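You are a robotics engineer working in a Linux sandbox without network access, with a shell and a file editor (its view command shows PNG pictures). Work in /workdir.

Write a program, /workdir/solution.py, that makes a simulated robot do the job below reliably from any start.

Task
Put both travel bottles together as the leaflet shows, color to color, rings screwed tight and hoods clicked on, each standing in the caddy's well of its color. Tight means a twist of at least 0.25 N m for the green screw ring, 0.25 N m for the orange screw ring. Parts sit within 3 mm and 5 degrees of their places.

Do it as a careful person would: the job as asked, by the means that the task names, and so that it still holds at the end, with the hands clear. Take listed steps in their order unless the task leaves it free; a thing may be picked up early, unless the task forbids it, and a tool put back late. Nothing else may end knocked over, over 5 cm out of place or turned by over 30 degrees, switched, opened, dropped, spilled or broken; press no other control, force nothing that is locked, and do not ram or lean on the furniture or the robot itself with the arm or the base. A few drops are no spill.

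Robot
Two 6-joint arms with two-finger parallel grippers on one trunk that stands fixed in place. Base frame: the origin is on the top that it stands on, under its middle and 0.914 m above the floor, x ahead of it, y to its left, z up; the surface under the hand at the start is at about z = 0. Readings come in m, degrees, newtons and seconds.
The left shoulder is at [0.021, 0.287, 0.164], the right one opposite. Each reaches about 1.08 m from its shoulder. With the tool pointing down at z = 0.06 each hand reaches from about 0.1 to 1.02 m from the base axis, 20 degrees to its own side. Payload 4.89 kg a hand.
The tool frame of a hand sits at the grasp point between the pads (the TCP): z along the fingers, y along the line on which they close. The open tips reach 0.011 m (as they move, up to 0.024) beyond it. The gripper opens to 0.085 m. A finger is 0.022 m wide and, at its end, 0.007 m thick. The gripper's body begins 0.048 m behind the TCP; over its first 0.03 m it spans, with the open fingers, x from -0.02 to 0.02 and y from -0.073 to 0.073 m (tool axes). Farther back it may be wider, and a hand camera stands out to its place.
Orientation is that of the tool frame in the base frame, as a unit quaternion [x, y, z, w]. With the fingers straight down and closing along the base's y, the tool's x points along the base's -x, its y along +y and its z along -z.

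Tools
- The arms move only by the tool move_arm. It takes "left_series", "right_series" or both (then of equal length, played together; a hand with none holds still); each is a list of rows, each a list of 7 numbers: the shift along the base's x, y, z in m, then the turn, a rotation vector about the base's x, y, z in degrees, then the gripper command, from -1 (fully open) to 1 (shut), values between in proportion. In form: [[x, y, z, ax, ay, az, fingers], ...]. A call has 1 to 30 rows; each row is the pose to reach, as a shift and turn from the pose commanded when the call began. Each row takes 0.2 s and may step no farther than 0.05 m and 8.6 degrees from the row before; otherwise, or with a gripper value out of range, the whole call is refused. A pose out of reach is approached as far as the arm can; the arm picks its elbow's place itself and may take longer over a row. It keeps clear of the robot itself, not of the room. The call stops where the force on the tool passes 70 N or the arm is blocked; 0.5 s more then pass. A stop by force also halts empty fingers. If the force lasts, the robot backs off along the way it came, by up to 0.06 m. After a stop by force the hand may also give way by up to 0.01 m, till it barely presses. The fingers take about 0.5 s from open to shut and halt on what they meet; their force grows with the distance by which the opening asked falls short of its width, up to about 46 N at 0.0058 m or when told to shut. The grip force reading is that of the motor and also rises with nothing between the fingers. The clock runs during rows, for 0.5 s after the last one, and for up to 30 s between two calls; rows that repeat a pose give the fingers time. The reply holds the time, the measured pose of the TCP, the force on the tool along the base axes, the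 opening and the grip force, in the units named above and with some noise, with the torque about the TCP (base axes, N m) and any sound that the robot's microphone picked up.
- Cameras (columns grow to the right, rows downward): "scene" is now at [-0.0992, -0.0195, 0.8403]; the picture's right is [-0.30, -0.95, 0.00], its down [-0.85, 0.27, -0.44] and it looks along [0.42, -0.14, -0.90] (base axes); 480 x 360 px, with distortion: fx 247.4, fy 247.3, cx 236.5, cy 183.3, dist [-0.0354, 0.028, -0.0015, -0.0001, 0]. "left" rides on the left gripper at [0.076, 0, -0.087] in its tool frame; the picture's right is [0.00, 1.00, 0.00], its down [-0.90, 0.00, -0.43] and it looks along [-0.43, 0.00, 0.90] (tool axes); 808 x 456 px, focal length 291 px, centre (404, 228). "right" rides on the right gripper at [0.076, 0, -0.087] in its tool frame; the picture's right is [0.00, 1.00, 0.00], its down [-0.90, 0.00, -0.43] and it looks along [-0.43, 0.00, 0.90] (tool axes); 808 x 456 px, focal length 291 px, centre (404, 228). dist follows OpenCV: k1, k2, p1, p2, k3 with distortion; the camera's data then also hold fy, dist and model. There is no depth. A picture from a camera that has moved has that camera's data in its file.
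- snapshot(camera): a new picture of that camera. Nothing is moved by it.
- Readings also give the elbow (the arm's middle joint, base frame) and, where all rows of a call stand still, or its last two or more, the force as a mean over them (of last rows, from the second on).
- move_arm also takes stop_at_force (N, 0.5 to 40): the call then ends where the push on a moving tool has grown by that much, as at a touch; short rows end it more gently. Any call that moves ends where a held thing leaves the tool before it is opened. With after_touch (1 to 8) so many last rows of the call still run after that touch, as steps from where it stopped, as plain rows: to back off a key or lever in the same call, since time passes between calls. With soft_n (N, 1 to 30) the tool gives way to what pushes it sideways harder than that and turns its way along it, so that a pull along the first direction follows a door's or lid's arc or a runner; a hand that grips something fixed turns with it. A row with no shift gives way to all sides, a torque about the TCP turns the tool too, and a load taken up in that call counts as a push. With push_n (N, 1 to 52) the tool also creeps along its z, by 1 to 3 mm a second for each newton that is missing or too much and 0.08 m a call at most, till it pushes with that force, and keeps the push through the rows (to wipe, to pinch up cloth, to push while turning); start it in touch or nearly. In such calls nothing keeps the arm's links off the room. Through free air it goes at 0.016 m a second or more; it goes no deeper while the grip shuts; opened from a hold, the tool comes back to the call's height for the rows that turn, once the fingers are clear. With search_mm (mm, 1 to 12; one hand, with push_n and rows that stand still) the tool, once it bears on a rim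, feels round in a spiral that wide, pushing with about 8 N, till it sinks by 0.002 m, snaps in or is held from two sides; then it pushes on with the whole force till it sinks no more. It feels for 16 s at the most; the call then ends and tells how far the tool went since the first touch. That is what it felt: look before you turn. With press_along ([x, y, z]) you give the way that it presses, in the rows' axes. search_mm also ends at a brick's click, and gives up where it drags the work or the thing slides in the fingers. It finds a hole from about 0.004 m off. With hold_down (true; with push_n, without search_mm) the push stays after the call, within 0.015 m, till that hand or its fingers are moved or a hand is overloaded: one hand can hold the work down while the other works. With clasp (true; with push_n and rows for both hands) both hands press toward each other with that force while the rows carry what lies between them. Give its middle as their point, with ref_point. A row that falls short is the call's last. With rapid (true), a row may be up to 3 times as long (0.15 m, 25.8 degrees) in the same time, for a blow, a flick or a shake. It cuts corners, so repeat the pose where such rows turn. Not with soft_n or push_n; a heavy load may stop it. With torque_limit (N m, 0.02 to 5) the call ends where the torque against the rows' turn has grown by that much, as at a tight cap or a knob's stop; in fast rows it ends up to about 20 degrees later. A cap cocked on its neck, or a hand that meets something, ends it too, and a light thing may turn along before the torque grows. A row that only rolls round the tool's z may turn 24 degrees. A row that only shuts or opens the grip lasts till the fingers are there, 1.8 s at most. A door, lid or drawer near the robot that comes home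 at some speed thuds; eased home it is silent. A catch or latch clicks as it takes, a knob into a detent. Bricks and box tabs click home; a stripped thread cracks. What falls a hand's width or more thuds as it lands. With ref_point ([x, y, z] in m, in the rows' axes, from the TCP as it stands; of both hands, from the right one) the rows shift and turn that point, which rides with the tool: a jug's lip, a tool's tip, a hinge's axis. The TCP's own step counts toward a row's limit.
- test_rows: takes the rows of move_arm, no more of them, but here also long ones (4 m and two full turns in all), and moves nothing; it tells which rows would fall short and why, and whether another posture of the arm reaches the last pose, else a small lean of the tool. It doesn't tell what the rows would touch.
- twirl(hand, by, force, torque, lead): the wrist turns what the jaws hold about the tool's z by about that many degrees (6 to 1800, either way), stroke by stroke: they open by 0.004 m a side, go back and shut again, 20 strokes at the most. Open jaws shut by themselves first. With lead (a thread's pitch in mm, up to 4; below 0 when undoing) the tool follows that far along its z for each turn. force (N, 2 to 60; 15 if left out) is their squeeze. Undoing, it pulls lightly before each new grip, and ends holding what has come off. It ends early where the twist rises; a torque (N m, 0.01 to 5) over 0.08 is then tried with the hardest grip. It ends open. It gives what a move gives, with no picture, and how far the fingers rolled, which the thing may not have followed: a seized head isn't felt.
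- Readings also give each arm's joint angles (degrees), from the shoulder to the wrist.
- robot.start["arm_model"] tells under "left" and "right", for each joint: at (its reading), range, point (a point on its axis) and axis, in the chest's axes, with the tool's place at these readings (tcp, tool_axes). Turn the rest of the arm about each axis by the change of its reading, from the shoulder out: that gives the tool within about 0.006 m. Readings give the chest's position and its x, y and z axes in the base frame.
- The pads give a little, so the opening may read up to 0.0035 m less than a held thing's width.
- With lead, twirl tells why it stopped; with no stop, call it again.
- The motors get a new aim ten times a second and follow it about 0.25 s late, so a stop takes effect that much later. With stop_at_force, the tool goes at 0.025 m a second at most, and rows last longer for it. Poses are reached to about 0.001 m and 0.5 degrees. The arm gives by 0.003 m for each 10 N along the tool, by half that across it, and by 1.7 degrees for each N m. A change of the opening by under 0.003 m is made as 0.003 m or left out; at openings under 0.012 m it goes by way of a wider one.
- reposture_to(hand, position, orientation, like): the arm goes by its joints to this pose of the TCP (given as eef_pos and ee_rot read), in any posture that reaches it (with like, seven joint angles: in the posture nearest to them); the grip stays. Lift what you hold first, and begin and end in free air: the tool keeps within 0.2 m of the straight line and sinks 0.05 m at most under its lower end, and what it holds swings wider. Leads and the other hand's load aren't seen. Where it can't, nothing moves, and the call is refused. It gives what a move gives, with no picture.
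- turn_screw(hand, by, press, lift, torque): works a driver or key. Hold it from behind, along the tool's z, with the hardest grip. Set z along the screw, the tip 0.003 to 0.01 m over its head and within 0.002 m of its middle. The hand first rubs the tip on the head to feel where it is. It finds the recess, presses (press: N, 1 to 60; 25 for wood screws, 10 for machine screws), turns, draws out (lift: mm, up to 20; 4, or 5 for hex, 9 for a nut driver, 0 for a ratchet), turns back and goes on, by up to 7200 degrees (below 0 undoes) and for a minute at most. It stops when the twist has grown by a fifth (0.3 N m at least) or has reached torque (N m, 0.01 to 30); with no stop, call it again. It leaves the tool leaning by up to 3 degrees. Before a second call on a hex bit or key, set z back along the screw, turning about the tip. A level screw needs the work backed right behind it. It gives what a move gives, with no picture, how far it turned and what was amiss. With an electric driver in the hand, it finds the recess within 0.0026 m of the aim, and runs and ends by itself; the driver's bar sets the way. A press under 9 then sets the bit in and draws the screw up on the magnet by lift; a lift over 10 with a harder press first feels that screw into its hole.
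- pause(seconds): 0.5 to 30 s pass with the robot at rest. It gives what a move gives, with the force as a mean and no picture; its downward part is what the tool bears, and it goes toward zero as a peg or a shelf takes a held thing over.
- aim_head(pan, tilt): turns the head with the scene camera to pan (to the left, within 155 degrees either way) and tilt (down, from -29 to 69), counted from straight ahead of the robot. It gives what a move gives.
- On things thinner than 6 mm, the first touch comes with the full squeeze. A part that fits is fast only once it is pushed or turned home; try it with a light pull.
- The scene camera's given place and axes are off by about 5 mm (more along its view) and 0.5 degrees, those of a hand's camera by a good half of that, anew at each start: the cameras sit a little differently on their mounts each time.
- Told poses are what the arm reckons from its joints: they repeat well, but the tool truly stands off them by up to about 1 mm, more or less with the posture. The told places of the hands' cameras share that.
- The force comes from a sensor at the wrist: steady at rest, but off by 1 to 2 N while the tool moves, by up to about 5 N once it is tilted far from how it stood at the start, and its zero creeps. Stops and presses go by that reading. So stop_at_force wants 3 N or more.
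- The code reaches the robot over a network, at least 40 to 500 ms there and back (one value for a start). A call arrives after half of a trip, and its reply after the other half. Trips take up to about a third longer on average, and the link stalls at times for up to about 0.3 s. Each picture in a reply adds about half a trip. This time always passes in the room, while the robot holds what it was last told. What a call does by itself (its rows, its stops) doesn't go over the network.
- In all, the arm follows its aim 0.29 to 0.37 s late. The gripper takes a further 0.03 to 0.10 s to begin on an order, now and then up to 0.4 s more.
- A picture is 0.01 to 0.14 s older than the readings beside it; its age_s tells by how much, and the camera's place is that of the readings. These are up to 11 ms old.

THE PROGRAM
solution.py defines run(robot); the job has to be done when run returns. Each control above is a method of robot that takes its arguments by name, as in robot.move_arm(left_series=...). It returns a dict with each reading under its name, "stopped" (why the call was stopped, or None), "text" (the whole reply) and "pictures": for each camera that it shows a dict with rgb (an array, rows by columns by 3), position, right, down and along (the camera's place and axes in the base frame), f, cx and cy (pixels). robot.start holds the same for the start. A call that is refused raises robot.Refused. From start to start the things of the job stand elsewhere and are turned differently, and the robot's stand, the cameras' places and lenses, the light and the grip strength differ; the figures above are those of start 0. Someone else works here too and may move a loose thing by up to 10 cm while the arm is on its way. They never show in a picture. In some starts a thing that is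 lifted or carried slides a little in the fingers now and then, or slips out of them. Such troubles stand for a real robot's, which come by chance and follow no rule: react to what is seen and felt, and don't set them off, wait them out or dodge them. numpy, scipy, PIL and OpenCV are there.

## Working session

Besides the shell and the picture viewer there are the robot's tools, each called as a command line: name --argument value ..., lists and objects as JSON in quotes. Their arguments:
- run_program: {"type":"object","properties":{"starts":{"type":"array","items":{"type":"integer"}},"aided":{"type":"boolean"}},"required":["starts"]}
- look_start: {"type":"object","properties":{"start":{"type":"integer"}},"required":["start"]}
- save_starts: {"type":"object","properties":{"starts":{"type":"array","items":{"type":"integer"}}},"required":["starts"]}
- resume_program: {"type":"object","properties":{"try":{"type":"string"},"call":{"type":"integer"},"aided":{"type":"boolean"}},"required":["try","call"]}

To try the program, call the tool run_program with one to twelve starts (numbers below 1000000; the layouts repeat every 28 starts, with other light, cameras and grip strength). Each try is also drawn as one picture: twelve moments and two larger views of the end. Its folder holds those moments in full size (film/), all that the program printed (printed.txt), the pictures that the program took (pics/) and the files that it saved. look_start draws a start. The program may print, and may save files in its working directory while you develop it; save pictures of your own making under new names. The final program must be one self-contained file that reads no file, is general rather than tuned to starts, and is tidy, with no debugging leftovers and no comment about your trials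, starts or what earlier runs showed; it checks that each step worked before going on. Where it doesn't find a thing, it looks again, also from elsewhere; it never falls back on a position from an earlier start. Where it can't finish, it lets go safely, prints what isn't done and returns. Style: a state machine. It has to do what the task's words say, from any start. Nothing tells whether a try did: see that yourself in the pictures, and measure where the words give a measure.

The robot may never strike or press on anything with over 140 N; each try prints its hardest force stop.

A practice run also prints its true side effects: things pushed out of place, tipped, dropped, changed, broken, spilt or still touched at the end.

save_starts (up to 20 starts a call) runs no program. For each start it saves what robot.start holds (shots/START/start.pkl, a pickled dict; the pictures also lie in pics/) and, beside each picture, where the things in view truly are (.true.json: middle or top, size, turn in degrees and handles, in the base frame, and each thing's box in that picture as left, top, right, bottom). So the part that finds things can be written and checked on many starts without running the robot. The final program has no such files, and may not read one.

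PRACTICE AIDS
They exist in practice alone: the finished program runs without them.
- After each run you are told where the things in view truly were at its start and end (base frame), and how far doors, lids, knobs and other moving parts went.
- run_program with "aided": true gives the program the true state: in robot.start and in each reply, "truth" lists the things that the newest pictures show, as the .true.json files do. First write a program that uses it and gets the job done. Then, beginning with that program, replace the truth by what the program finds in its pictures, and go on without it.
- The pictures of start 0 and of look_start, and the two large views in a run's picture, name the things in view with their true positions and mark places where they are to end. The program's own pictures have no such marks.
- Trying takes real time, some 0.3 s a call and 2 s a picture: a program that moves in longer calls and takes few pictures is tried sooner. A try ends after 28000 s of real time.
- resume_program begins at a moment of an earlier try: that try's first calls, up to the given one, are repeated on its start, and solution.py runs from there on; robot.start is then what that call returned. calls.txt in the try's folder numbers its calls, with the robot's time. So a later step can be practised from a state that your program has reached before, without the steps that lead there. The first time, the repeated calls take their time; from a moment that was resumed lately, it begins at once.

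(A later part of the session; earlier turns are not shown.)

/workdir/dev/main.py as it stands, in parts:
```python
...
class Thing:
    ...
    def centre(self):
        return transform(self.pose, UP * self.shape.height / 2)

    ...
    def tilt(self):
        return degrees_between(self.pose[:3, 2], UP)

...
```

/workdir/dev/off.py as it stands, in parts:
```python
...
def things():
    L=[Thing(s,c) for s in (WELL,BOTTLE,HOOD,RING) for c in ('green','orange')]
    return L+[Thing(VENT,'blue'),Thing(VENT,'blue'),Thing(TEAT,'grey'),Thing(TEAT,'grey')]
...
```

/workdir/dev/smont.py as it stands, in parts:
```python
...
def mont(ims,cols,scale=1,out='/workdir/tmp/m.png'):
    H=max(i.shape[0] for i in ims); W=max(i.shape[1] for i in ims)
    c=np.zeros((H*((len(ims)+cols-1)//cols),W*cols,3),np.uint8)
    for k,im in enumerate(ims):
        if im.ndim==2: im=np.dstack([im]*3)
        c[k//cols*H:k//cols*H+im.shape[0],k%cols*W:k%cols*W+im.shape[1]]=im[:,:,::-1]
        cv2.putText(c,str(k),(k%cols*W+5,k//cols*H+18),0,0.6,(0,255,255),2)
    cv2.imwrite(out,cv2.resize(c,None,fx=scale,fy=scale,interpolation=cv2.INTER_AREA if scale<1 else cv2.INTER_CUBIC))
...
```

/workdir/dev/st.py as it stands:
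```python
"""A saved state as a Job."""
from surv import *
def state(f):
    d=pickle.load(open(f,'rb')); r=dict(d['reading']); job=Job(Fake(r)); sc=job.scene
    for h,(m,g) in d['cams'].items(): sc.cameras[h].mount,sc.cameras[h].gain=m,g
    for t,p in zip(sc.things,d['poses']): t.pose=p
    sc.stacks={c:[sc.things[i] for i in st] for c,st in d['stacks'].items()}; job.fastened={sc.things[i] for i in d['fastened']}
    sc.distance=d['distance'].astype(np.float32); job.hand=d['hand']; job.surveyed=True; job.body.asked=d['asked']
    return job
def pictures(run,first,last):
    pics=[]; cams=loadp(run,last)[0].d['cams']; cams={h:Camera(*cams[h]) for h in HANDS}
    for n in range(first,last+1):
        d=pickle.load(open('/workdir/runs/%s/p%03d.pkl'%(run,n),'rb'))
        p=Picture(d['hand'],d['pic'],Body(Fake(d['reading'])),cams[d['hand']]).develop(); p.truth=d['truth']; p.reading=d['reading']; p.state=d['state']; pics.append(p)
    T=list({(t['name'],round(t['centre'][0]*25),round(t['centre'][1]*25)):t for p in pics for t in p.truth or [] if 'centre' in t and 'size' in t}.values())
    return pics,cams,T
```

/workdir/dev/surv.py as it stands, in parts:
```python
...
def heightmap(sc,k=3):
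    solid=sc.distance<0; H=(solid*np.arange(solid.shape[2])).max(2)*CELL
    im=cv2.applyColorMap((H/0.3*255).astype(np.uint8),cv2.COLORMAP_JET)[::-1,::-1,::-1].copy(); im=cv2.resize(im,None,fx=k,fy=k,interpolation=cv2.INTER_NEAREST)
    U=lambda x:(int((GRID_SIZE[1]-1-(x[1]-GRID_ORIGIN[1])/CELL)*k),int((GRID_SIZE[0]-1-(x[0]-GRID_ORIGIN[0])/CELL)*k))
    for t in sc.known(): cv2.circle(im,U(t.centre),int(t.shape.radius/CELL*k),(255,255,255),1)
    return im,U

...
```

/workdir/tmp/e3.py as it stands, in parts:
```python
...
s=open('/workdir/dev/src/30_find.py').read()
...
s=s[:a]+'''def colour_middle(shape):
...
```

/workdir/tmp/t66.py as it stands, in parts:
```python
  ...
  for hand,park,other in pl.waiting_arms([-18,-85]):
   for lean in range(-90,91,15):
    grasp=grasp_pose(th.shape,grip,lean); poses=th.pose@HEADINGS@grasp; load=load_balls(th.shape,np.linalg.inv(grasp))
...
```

```bash
cd /workdir && export OMP_NUM_THREADS=1; sed -n 325,345p runs/029_start60/log.txt | cut -c1-220; timeout 300 python3 tmp/t66.py 029_start60 226 0.447,0.08; python3 - <<'E'
import sys; sys.path.insert(0,'/workdir/dev')
from st import *
job=state('/workdir/runs/029_start60/s226.pkl')
for t in job.scene.things: print(t,None if t.pose is None else (t.centre.round(3),t.tilt.round()))
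print({c:[str(t) for t in s] for c,s in job.scene.stacks.items()})
E
```

```text
   #238 t530 r n1 [-0.4 0.1 29.6]  -> 246.8 117.4 136.1 F 0.8 -2.0 -0.4 Tz -0.18 w 27.6 g 3 q6 3
   #239 t535 r n21 [7.8 -152.2 78.9]  -> 254.9 -35.0 215.7 F 0.5 -1.5 0.9 Tz -0.20 w 27.6 g 3 q6 169
SEAT #239 real 818
   pic 89 #240
   fit  grey teat dof 3 score 0.54 moved -0.7 0.1 0.8 foot -0.7 0.1 0.8 tilt 0.1 ERR -0.4 0.8 1.2 tilt 2 yaw 55.0
   fit  grey teat dof 3 score 0.55 moved -0.1 -0.5 -8.1 foot -0.1 -0.5 -8.1 tilt 0.1 ERR 0.2 0.2 -15.7 tilt 2 yaw 55.0
   fit well+bottle blue vent dof 2 score -1.00 moved 0.0 0.0 0.0 foot 0.0 0.0 0.0 tilt 0.0 ERR 0.2 1.3 0.5 tilt 0 yaw -5.0
   #241 t537 r n1 [0.6 -0.2 -0.1]  -> 255.3 -35.7 215.6 F 0.8 -1.5 0.9 Tz -0.23 w 27.6 g 2 q6 169
   #242 t541 r n15 [0.0 0.1 -74.1] {'stop_at_force': 6.0} -> 255.6 -35.9 140.9 F 0.9 -1.5 1.1 Tz -0.25 w 27.6 g 3 q6 169
   #243 t543 r n3 [-0.0 0.1 -5.9] {'stop_at_force': 6.0} -> 255.1 -35.1 135.4 F 0.9 -1.9 2.2 Tz -0.23 w 27.6 g 3 q6 169
   #244 t545 r n2 [0.0 0.0 0.0]  -> 255.2 -35.2 135.3 F 0.7 -1.9 1.4 Tz -0.22 w 43.6 g 0 q6 169
   #245 t547 r n6 [0.1 -0.1 80.0]  -> 255.2 -35.3 215.4 F 0.6 -1.5 0.7 Tz -0.21 w 43.6 g 0 q6 169
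VERIFY #245 real 839
   pic 90 #246
   fit well+bottle blue vent dof 2 score -1.00 moved 0.0 0.0 0.0 foot 0.0 0.0 0.0 tilt 0.0 ERR 0.2 0.3 0.5 tilt 0 yaw -5.0
   sits grey teat True blue 0.00 score 0.64 ERR 0.2 0.3 0.0 tilt 0 yaw 55.0
CHOOSE #246 real 840
TROUBLE I find no clear grasp for a teat
RECOVER #246 real 853
GLANCE #246 real 853
SEARCH #246 real 853
s226.pkl grey teat [0.447 0.08  0.012] 113.0 [ 0.64  0.66 -0.4 ]
   -4 r p-85  lean 90 up tooltilt 25 spare [16 75 75 75 75] hand [ 8 11 14  5 -1] load [ 8 11 14  5 -1]
   -4 r p-18  lean 90 up tooltilt 25 spare [16 75 75 75 75] hand [ 8 11 14  5 -1] load [ 8 11 14  5 -1]
   -8 r p-85  lean 90 back tooltilt 25 spare [16 75 75 74 74] hand [ 8  3 -2 -5 -5] load [ 8  3 -2 -5 -5]
   -8 r p-18  lean 90 back tooltilt 25 spare [16 75 75 74 74] hand [ 8  3 -2 -5 -5] load [ 8  3 -2 -5 -5]
  -25 r p-85  lean -90 up tooltilt 30 spare [-25  82  82  82  82] hand [-13 -13 -17 -22 -22] load [-13 -13 -17 -22 -22]
  -25 r p-18  lean -90 up tooltilt 30 spare [-25  82  82  82  82] hand [-13 -13 -17 -22 -22] load [-13 -13 -17 -22 -22]
  -25 l p-85  lean -90 up tooltilt 30 spare [-25  79  79  79  79] hand [-13 -13 -17 -22 -22] load [-13 -13 -17 -22 -22]
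green well (array([ 0.258, -0.053,  0.019]), np.float64(0.0))
orange well (array([ 0.354, -0.08 ,  0.019]), np.float64(0.0))
green bottle (array([ 0.258, -0.053,  0.058]), np.float64(0.0))
orange bottle (array([ 0.354, -0.08 ,  0.058]), np.float64(0.0))
green hood (array([ 0.273, -0.464,  0.028]), np.float64(0.0))
orange hood (array([ 0.294, -0.269,  0.028]), np.float64(0.0))
green ring (array([ 0.143, -0.19 ,  0.01 ]), np.float64(0.0))
orange ring (array([0.232, 0.391, 0.01 ]), np.float64(0.0))
blue vent (array([ 0.258, -0.053,  0.09 ]), np.float64(0.0))
blue vent (array([ 0.354, -0.08 ,  0.09 ]), np.float64(0.0))
grey teat (array([0.242, 0.109, 0.012]), np.float64(113.0))
grey teat (array([0.447, 0.08 , 0.012]), np.float64(113.0))
{'green': ['green well', 'green bottle', 'blue vent'], 'orange': ['orange well', 'orange bottle', 'blue vent']}
```

```bash
cd /workdir && export OMP_NUM_THREADS=1; cat tmp/t63.py; ls runs/029_start60 | grep -v pkl; ls runs/029_start60/film
```

```text
import sys; sys.path.insert(0,'/workdir/dev')
from st import *
ims=[]
for f in sys.argv[1:]:
    job=state(f); sc=job.scene; im,U=heightmap(sc,3); cv2.putText(im,f[-20:],(40,18),0,0.6,(255,255,255),2); ims.append(im)
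mont(ims,len(ims),1,out='/workdir/tmp/m.png')
calls.txt
film
film.png
log.txt
pics
printed.txt
solution.py
00_0s.png
01_43s.png
02_95s.png
03_156s.png
04_197s.png
05_283s.png
06_355s.png
07_488s.png
08_606s.png
09_835s.png
10_979s.png
11_1113s.png
```

```bash
cd /workdir && export OMP_NUM_THREADS=1; python3 tmp/t63.py runs/029_start60/s051.pkl runs/029_start60/s226.pkl
```

```text
(no output)
```

View /workdir/tmp/m.png

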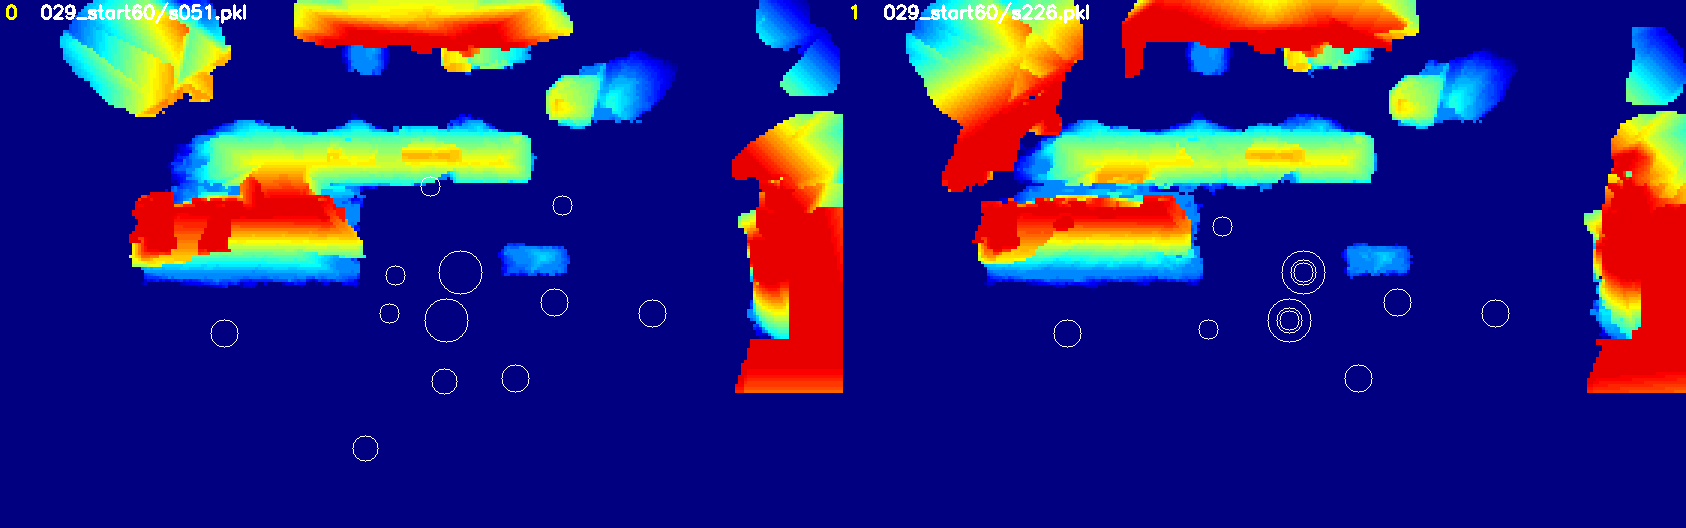

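View /workdir/runs/029_start60/film/11_1113s.png

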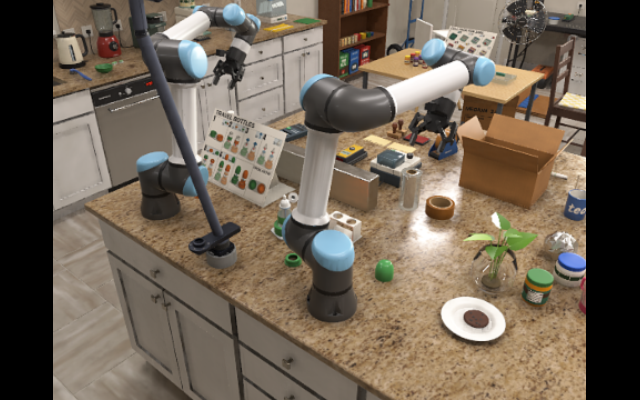

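```bash
cd /workdir && export OMP_NUM_THREADS=1; for s in 53 55 56 58 59; do echo == $s; grep -n "TROUBLE" runs/029_start$s/log.txt | tail -12 | cut -c1-90 | sed -n '1,4p;$p'; ls runs/029_start$s/s*.pkl | sed 's/.*\/s//;s/.pkl//' | sort -n | tail -12 | tr '\n' ' '; echo; done; sed -i 's/range(-90,91,15)/range(-120,121,15)/' tmp/t66.py
```

```text
== 53
248:TROUBLE the left hand was stopped on its way out: dev drop
319:TROUBLE I find no clear grasp for a teat
333:TROUBLE I find no clear grasp for a teat
367:TROUBLE I find no clear grasp for a teat
515:TROUBLE I find no clear grasp for a teat
220 238 251 291 302 314 354 366 378 419 432 444 
== 55
686:TROUBLE the right arm was stopped on its way: dev drop
809:TROUBLE I find no clear grasp for a hood
822:TROUBLE I find no clear grasp for a hood
857:TROUBLE I find no clear grasp for a hood
1100:TROUBLE the hand met something on its way to the green hood
606 618 630 672 684 700 746 765 783 834 852 886 
== 56
521:TROUBLE the right arm was stopped on its way: dev drop
590:TROUBLE the right arm was stopped on its way: dev drop
614:TROUBLE I find no clear grasp for a teat
650:TROUBLE I find no clear grasp for a teat
799:TROUBLE I find no clear grasp for a teat
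446 464 501 544 557 569 609 621 633 676 688 700 
== 58
134:TROUBLE the left arm was stopped on its way: dev drop
175:TROUBLE the right arm was stopped on its way: dev drop
243:TROUBLE the blue vent does not sit in its place
264:TROUBLE I find no clear grasp for a vent
373:TROUBLE I find no clear grasp for a vent
072 089 128 179 226 238 281 293 305 345 357 369 
== 59
210:TROUBLE the left arm was stopped on its way: dev drop
277:TROUBLE I find no clear grasp for a vent
289:TROUBLE I find no clear grasp for a vent
319:TROUBLE I find no clear grasp for a vent
551:TROUBLE the hand met something on its way to the blue vent
205 224 236 276 289 310 357 378 399 450 472 492 
```

```bash
cd /workdir && export OMP_NUM_THREADS=1; (python3 tmp/t66.py 029_start53 444 0.052,0.078 | head -4;  python3 tmp/t66.py 029_start55 886 0.641,-0.245| head -4;  python3 tmp/t66.py 029_start56 700 0.418,-0.32| head -4) > tmp/o1.txt & (python3 tmp/t66.py 029_start58 369 0.516,-0.091| head -4;  python3 tmp/t66.py 029_start59 492 0.457,-0.138| head -4;  python3 tmp/t66.py 029_start60 458 0.447,0.08| head -4) > tmp/o2.txt; wait; cat tmp/o1.txt tmp/o2.txt; python3 - <<'E'
import sys; sys.path.insert(0,'/workdir/dev')
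from st import *
ims=[]
for f in ['53/s444','55/s886','56/s700','58/s369','59/s492','60/s458']:
    job=state('/workdir/runs/029_start%s.pkl'%f); sc=job.scene; im,U=heightmap(sc,3); im=im[100:528,150:700].copy(); cv2.putText(im,f,(40,400),0,0.6,(255,255,255),2); ims.append(im)
mont(ims,3,1,out='/workdir/tmp/m.png')
E
```

```text
s444.pkl grey teat [0.053 0.078 0.02 ] 0.0 [0. 0. 1.]
   -6 l p-85  lean 0 up tooltilt 0 spare [-6 -6 -2 -1  0] hand [-1  0  7 10 18] load [-1  0  7 10 18]
   -6 l p-85  lean 0 back tooltilt 0 spare [-6 -6 -2 -1  0] hand [-1  0  7 10 18] load [-1  0  7 10 18]
   -6 l p-18  lean 0 up tooltilt 0 spare [-6 -6 -2 -1  0] hand [-1  0  7 10 18] load [-1  0  7 10 18]
s886.pkl green hood [ 0.641 -0.244  0.028] 108.0 [ 0.93 -0.22 -0.31]
    9 r p-85  lean 105 back tooltilt 29 spare [38 94 94 94 94] hand [13 12 14 27 32] load [13 12 14 27 32]
    9 r p-18  lean 105 back tooltilt 29 spare [38 94 94 94 94] hand [13 12 14 27 32] load [13 12 14 27 32]
    8 r p-85 F lean -75 back tooltilt 29 spare [31 94 94 94 94] hand [12 11 12 26 32] load [12 11 12 26 32]
s700.pkl green ring [ 0.254 -0.354  0.01 ] 0.0 [0. 0. 1.]
   47 r p-85  lean 45 back tooltilt 45 spare [47 49 50 50 52] hand [58 65 64 63 57] load [58 65 64 63 57]
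   47 r p-18  lean 45 back tooltilt 45 spare [47 49 50 50 52] hand [58 65 64 63 57] load [58 65 64 63 57]
   45 r p-85  lean 30 back tooltilt 30 spare [45 52 54 57 57] hand [53 63 72 73 73] load [53 63 72 73 73]
s369.pkl blue vent [ 0.518 -0.092  0.014] 74.0 [-0.84 -0.47  0.28]
   -8 r p-85  lean 30 up tooltilt 44 spare [77 77 77 77 77] hand [-5  6 18 18 26] load [-5  5 -1  3 14]
   -8 r p-85  lean 30 back tooltilt 44 spare [77 77 67 55 42] hand [-5 10 19 32 36] load [-5  1 -5 -2  9]
   -8 r p-18  lean 30 up tooltilt 44 spare [77 77 77 77 77] hand [-5  6 18 18 26] load [-5  5 -1  3 14]
s492.pkl blue vent [ 0.456 -0.138  0.014] 74.0 [-0.83 -0.49  0.28]
    3 r p-85  lean -60 up tooltilt 31 spare [35 35 35 35 35] hand [ 9  6  9 15 25] load [ 9  6  9 15 15]
    3 r p-18  lean -60 up tooltilt 31 spare [35 35 35 35 35] hand [ 9  6  9 15 25] load [ 9  6  9 15 15]
    3 l p-85  lean -60 up tooltilt 31 spare [40 56 56 56 56] hand [ 9  6  9 15 25] load [ 9  6  9 15 15]
s458.pkl grey teat [0.446 0.08  0.012] 113.0 [ 0.63  0.67 -0.4 ]
   32 r p-85  lean 120 back tooltilt 19 spare [52 86 86 86 86] hand [35 39 39 39 38] load [35 39 39 39 38]
   32 r p-18  lean 120 back tooltilt 19 spare [52 86 86 86 86] hand [35 39 39 39 38] load [35 39 39 39 38]
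   20 r p-85  lean 120 up tooltilt 19 spare [52 86 86 86 86] hand [35 37 33 28 23] load [35 37 33 28 23]
```

View /workdir/tmp/m.png

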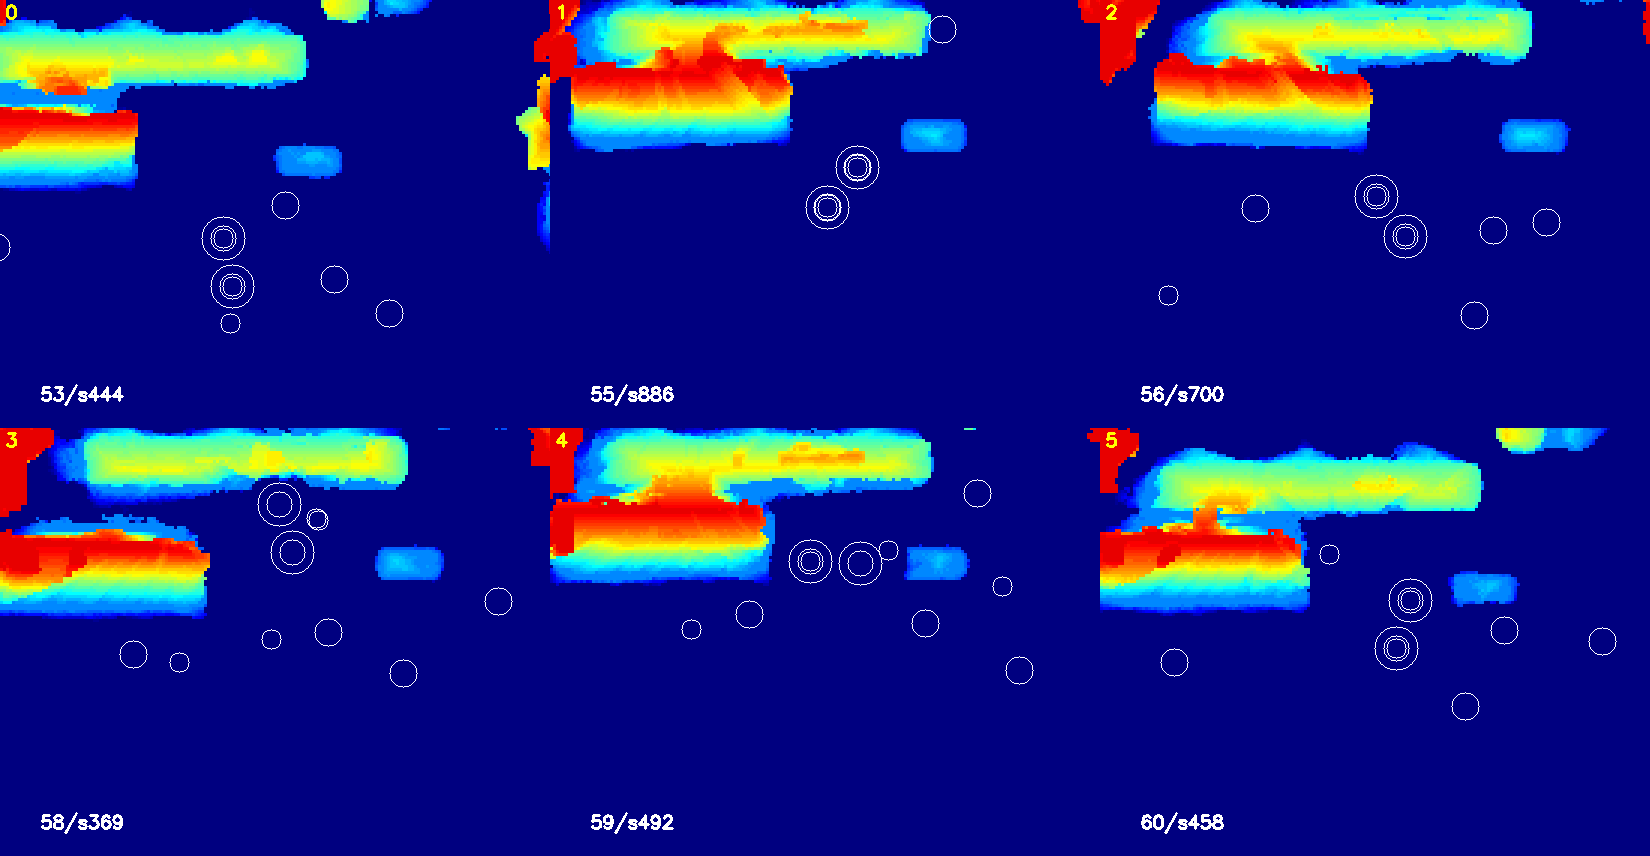

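```bash
cd /workdir && export OMP_NUM_THREADS=1; grep -v "^   #\|^   pic" runs/029_start56/log.txt | awk '/dev drop/{n++} n>=0' | tail -150 | grep -v "^RECOVER\|^GLANCE" | cut -c1-150 | grep -n "DROP\|TROUBLE\|search\|teat" | head -50;  python3 - <<'E'
import sys; sys.path.insert(0,'/workdir/dev')
from st import *
for f in ['56/s700','58/s369']:
    job=state('/workdir/runs/029_start%s.pkl'%f)
    for t in job.scene.things[-4:]: print(t,None if t.pose is None else (t.centre.round(3),t.tilt.round()))
    print({c:[str(t) for t in s] for c,s in job.scene.stacks.items()})
E
sed -n 225,266p runs/029_start58/log.txt | cut -c1-170
```

```text
15:   grey teat 210.4 145.7 20.0 tilt 0 right lean 0 tries 2  park -18.0 cost 0.6
16:   fit  grey teat dof 2 score 0.78 moved -0.4 0.6 0.0 foot -0.4 0.6 0.0 tilt 0.0 ERR 0.0 1.3 0.0 tilt 0 yaw 153.0
18:   fit  grey teat dof 2 score 0.90 moved 0.8 -0.3 0.0 foot 0.8 -0.3 0.0 tilt 0.0 ERR 0.8 0.9 0.0 tilt 0 yaw 153.0
19:   fit  grey teat dof 3 score 0.78 moved 0.7 0.2 -0.6 foot 0.7 0.2 -0.6 tilt 0.0 ERR 0.1 0.7 -0.1 tilt 0 yaw 153.0
20:   fit  grey teat dof 3 score 0.79 moved 0.6 1.6 5.4 foot 0.6 1.6 5.4 tilt 0.0 ERR 0.1 2.0 -2.1 tilt 0 yaw 153.0
22:DROP grey teat 234.6 -11.6 203.8
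23:TROUBLE the right arm was stopped on its way: dev drop
25:   search grey teat  0.99 210.7 105.8 20.0 tilt 0
30:   grey teat 210.7 105.8 20.0 tilt 0 right lean 0 tries 2  park -18.0 cost 0.6
31:   fit  grey teat dof 2 score 0.69 moved 0.3 -0.3 0.0 foot 0.3 -0.3 0.0 tilt 0.0 ERR 1.0 0.5 0.0 tilt 0 yaw 147.0
33:   fit  grey teat dof 2 score 0.75 moved -0.1 0.6 0.0 foot -0.1 0.6 0.0 tilt 0.0 ERR 0.8 1.1 0.0 tilt 0 yaw 147.0
34:   fit  grey teat dof 3 score 0.73 moved 1.1 0.2 -0.7 foot 1.1 0.2 -0.7 tilt 0.3 ERR 0.4 0.6 -0.8 tilt 0 yaw 146.0
35:   fit  grey teat dof 3 score 0.74 moved 2.4 3.4 3.5 foot 2.4 3.4 3.5 tilt 0.3 ERR 1.7 3.8 -4.6 tilt 0 yaw 146.0
38:   fit  grey teat dof 3 score 0.72 moved -1.0 -0.6 -0.5 foot -1.0 -0.6 -0.5 tilt 0.1 ERR 0.1 0.5 -0.1 tilt 0 yaw 126.0
39:   fit  grey teat dof 3 score 0.75 moved -0.2 0.4 5.0 foot -0.2 0.4 5.0 tilt 0.1 ERR 0.9 1.5 -2.6 tilt 0 yaw 126.0
43:   sits grey teat True blue 0.00 score 0.63 ERR -0.2 0.1 0.0 tilt 0 yaw 126.0
46:   grey teat 360.7 -482.5 20.0 tilt 0 right lean 0 tries 2  park -18.0 cost 0.7
47:   fit  grey teat dof 2 score 0.79 moved -0.4 0.6 0.0 foot -0.4 0.6 0.0 tilt 0.0 ERR 0.3 0.1 0.0 tilt 0 yaw -83.0
49:   fit  grey teat dof 2 score 0.93 moved 0.1 -0.2 0.0 foot 0.1 -0.2 0.0 tilt 0.0 ERR 0.4 -0.1 0.0 tilt 0 yaw -83.0
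50:   fit  grey teat dof 3 score 0.77 moved -0.3 0.3 -0.2 foot -0.3 0.3 -0.2 tilt 0.0 ERR -0.2 0.5 0.1 tilt 0 yaw -83.0
51:   fit  grey teat dof 3 score 0.77 moved 1.4 -0.3 4.4 foot 1.4 -0.3 4.4 tilt 0.0 ERR 1.5 -0.1 -3.3 tilt 0 yaw -83.0
53:DROP grey teat 418.7 -258.0 189.8
54:TROUBLE the right arm was stopped on its way: dev drop
56:   search grey teat  0.71 111.9 419.1 11.9 tilt 113
57:   search grey teat  0.74 110.6 422.1 11.9 tilt 113
58:   sits grey teat False blue 1.00 score 0.05 ERR 80.8 58.3 0.0 tilt 0 yaw 126.0
59:   search grey teat H 0.74 110.6 422.1 11.9 tilt 113
60:   sits grey teat True blue 0.00 score 0.76 ERR -0.3 -0.1 0.0 tilt 0 yaw 126.0
63:TROUBLE I find no clear grasp for a teat
65:   sits grey teat True blue 0.00 score 0.77 ERR -0.4 -0.0 0.0 tilt 0 yaw 126.0
67:   sits grey teat True blue 0.00 score 0.76 ERR -0.3 -0.1 0.0 tilt 0 yaw 126.0
69:   sits grey teat True blue 0.00 score 0.75 ERR -0.3 0.0 0.0 tilt 0 yaw 126.0
71:   sits grey teat True blue 0.00 score 0.75 ERR -0.2 0.0 0.0 tilt 0 yaw 126.0
74:TROUBLE I find no clear grasp for a teat
76:   sits grey teat True blue 0.00 score 0.80 ERR -0.2 0.1 0.0 tilt 0 yaw 126.0
79:TROUBLE I find no clear grasp for a teat
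81:   sits grey teat True blue 0.00 score 0.78 ERR -0.3 0.2 0.0 tilt 0 yaw 126.0
84:TROUBLE I find no clear grasp for a teat
86:   sits grey teat True blue 0.00 score 0.73 ERR -0.3 0.0 0.0 tilt 0 yaw 126.0
88:   sits grey teat True blue 0.00 score 0.76 ERR -0.4 -0.0 0.0 tilt 0 yaw 126.0
90:   sits grey teat True blue 0.00 score 0.76 ERR -0.5 0.1 0.0 tilt 0 yaw 126.0
92:   sits grey teat True blue 0.00 score 0.75 ERR -0.4 0.2 0.0 tilt 0 yaw 126.0
95:TROUBLE I find no clear grasp for a teat
97:   sits grey teat True blue 0.00 score 0.75 ERR -0.3 -0.1 0.0 tilt 0 yaw 126.0
100:TROUBLE I find no clear grasp for a teat
102:   sits grey teat True blue 0.00 score 0.72 ERR -0.4 -0.2 0.0 tilt 0 yaw 126.0
105:TROUBLE I find no clear grasp for a teat
107:   sits grey teat True blue 0.00 score 0.79 ERR -0.3 -0.4 0.0 tilt 0 yaw 126.0
109:   sits grey teat True blue 0.00 score 0.76 ERR -0.3 -0.1 0.0 tilt 0 yaw 126.0
111:   sits grey teat True blue 0.00 score 0.77 ERR -0.4 -0.0 0.0 tilt 0 yaw 126.0
blue vent (array([ 0.308, -0.013,  0.09 ]), np.float64(0.0))
blue vent (array([ 0.227, -0.071,  0.09 ]), np.float64(0.0))
grey teat (array([ 0.227, -0.071,  0.133]), np.float64(0.0))
grey teat (array([0.109, 0.404, 0.012]), np.float64(113.0))
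{'green': ['green well', 'green bottle', 'blue vent', 'grey teat'], 'orange': ['orange well', 'orange bottle', 'blue vent']}
blue vent (array([ 0.518, -0.092,  0.014]), np.float64(74.0))
blue vent (array([ 0.515, -0.097,  0.031]), np.float64(140.0))
grey teat (array([0.23 , 0.182, 0.02 ]), np.float64(0.0))
grey teat (array([ 0.277, -0.002,  0.02 ]), np.float64(0.0))
{'green': ['green well', 'green bottle'], 'orange': ['orange well', 'orange bottle']}
   #193 t366 l n11 [316.5 137.5 0.0]  -> 542.5 -32.5 229.3 F 0.8 -2.3 0.7 Tz 0.25 w 12.7 g 20 q6 154
   #194 t368 l n1 [-0.1 0.2 -15.2]  -> 542.3 -31.4 213.9 F 0.9 -2.9 0.1 Tz 0.31 w 12.7 g 21 q6 154
SEAT #194 real 558
   pic 75 #195
   fit  blue vent dof 4 score 0.82 moved 0.5 -0.2 1.6 foot 0.4 -0.3 1.6 tilt 0.3 ERR 0.2 -1.1 -0.1 tilt 1 yaw 97.0
   fit  blue vent dof 4 score 0.82 moved 0.4 -0.3 9.5 foot 0.4 -0.3 9.5 tilt 0.1 ERR 0.1 -1.2 -0.1 tilt 1 yaw 97.0
   fit  blue vent dof 4 score 0.32 moved 0.1 -1.8 -5.0 foot 0.0 -2.1 -5.0 tilt 0.4 ERR -0.2 -2.8 -22.6 tilt 1 yaw 97.0
   fit well green bottle dof 2 score -1.00 moved 0.0 0.0 0.0 foot 0.0 0.0 0.0 tilt 0.0 ERR 0.8 -1.4 -0.5 tilt 0 yaw -163.0
   #196 t369 l n1 [-0.5 -0.1 -0.0]  -> 541.2 -31.6 214.0 F 0.9 -2.3 0.4 Tz 0.27 w 12.7 g 20 q6 154
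   #197 t373 l n15 [0.1 -0.1 -74.0] {'stop_at_force': 6.0} -> 542.1 -31.4 140.1 F 0.8 -2.4 0.6 Tz 0.27 w 12.7 g 20 q6 154
   #198 t374 l n4 [-0.1 -0.1 -6.0] {'stop_at_force': 6.0} -> 541.7 -31.8 134.4 F 0.6 -2.0 0.2 Tz 0.22 w 12.7 g 21 q6 154
   #199 t376 l n2 [0.0 0.0 0.0]  -> 541.5 -31.9 134.2 F 0.5 -1.9 0.7 Tz 0.20 w 28.9 g 0 q6 155
   #200 t378 l n6 [0.1 -0.0 79.9]  -> 541.4 -32.0 213.8 F 0.3 -1.9 0.3 Tz 0.15 w 28.9 g 0 q6 155
VERIFY #200 real 574
   pic 76 #201
   fit well green bottle dof 2 score -1.00 moved 0.0 0.0 0.0 foot 0.0 0.0 0.0 tilt 0.0 ERR 0.8 -1.4 -0.5 tilt 0 yaw -163.0
   fit  blue vent dof 2 score -1.00 moved 0.0 0.0 0.0 foot 0.0 0.0 0.0 tilt 0.0 ERR 0.8 -1.4 0.5 tilt 0 yaw 98.0
   sits blue vent False 
TROUBLE the blue vent does not sit in its place
RECOVER #201 real 575
GLANCE #201 real 575
SEARCH #201 real 575
   #202 t381 r n11 [283.9 343.8 -0.1]  -> 461.6 -461.6 389.3 F -1.4 -0.9 0.1 Tz -0.11 w 85.3 g 0 q6 -14
   #203 t383 l n5 [15.8 103.7 86.7]  -> 558.1 71.6 301.0 F -0.2 -1.7 -0.5 Tz 0.03 w 85.3 g 0 q6 109
   #204 t387 l n15 [-134.3 332.2 83.8]  -> 423.2 403.3 384.5 F -2.7 0.2 -0.6 Tz -0.01 w 85.3 g 0 q6 -20
   #206 t390 l n8 [186.9 -290.1 -18.0]  -> 610.4 113.6 365.9 F -1.9 1.1 0.4 Tz 0.15 w 85.3 g 0 q6 31
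   #208 t392 l n8 [-286.2 -175.5 -11.3]  -> 323.9 -61.2 355.1 F -2.1 -0.1 -0.6 Tz -0.07 w 85.3 g 0 q6 6
   #210 t394 l n5 [-6.5 216.0 -16.3]  -> 317.6 153.8 339.0 F -1.4 -1.0 -0.2 Tz -0.07 w 85.3 g 0 q6 -36
   #212 t398 l n10 [-71.4 2.1 30.5]  -> 246.2 156.2 369.0 F 0.1 -0.1 0.3 Tz -0.01 w 85.3 g 0 q6 30
   #214 t401 l n14 [60.2 195.2 -27.3]  -> 306.5 351.1 342.5 F -0.3 -0.1 1.0 Tz 0.00 w 85.3 g 0 q6 60
   search blue vent  0.42 709.2 602.2 36.5 tilt 0
   #216 t406 l n13 [155.1 111.1 46.9]  -> 461.7 462.4 389.0 F -2.9 1.0 -0.4 Tz 0.15 w 85.3 g 0 q6 -14
   #217 t407 r n3 [29.2 43.9 -4.6]  -> 490.8 -418.5 384.6 F -0.8 -1.1 -0.2 Tz -0.14 w 85.3 g 0 q6 2
   #219 t411 r n11 [-151.9 438.0 -29.5]  -> 338.9 19.7 355.1 F -1.0 -0.2 -0.8 Tz 0.03 w 85.3 g 0 q6 -4
   #221 t413 r n8 [39.8 -208.9 -16.3]  -> 378.7 -188.9 338.9 F 0.2 0.9 -2.1 Tz -0.03 w 85.3 g 0 q6 -73
   #223 t417 r n12 [-72.2 67.1 30.6]  -> 306.6 -122.0 368.9 F 0.2 -0.6 -0.5 Tz -0.02 w 85.3 g 0 q6 8
   #225 t420 r n10 [101.8 -235.8 -27.3]  -> 408.2 -357.9 341.6 F -0.4 0.4 -0.4 Tz -0.03 w 85.3 g 0 q6 31
   search blue vent  0.88 508.8 -91.4 30.9 tilt 140
CHOOSE #226 real 640
TROUBLE I find no clear grasp for a vent
RECOVER #226 real 763
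GLANCE #226 real 763
```

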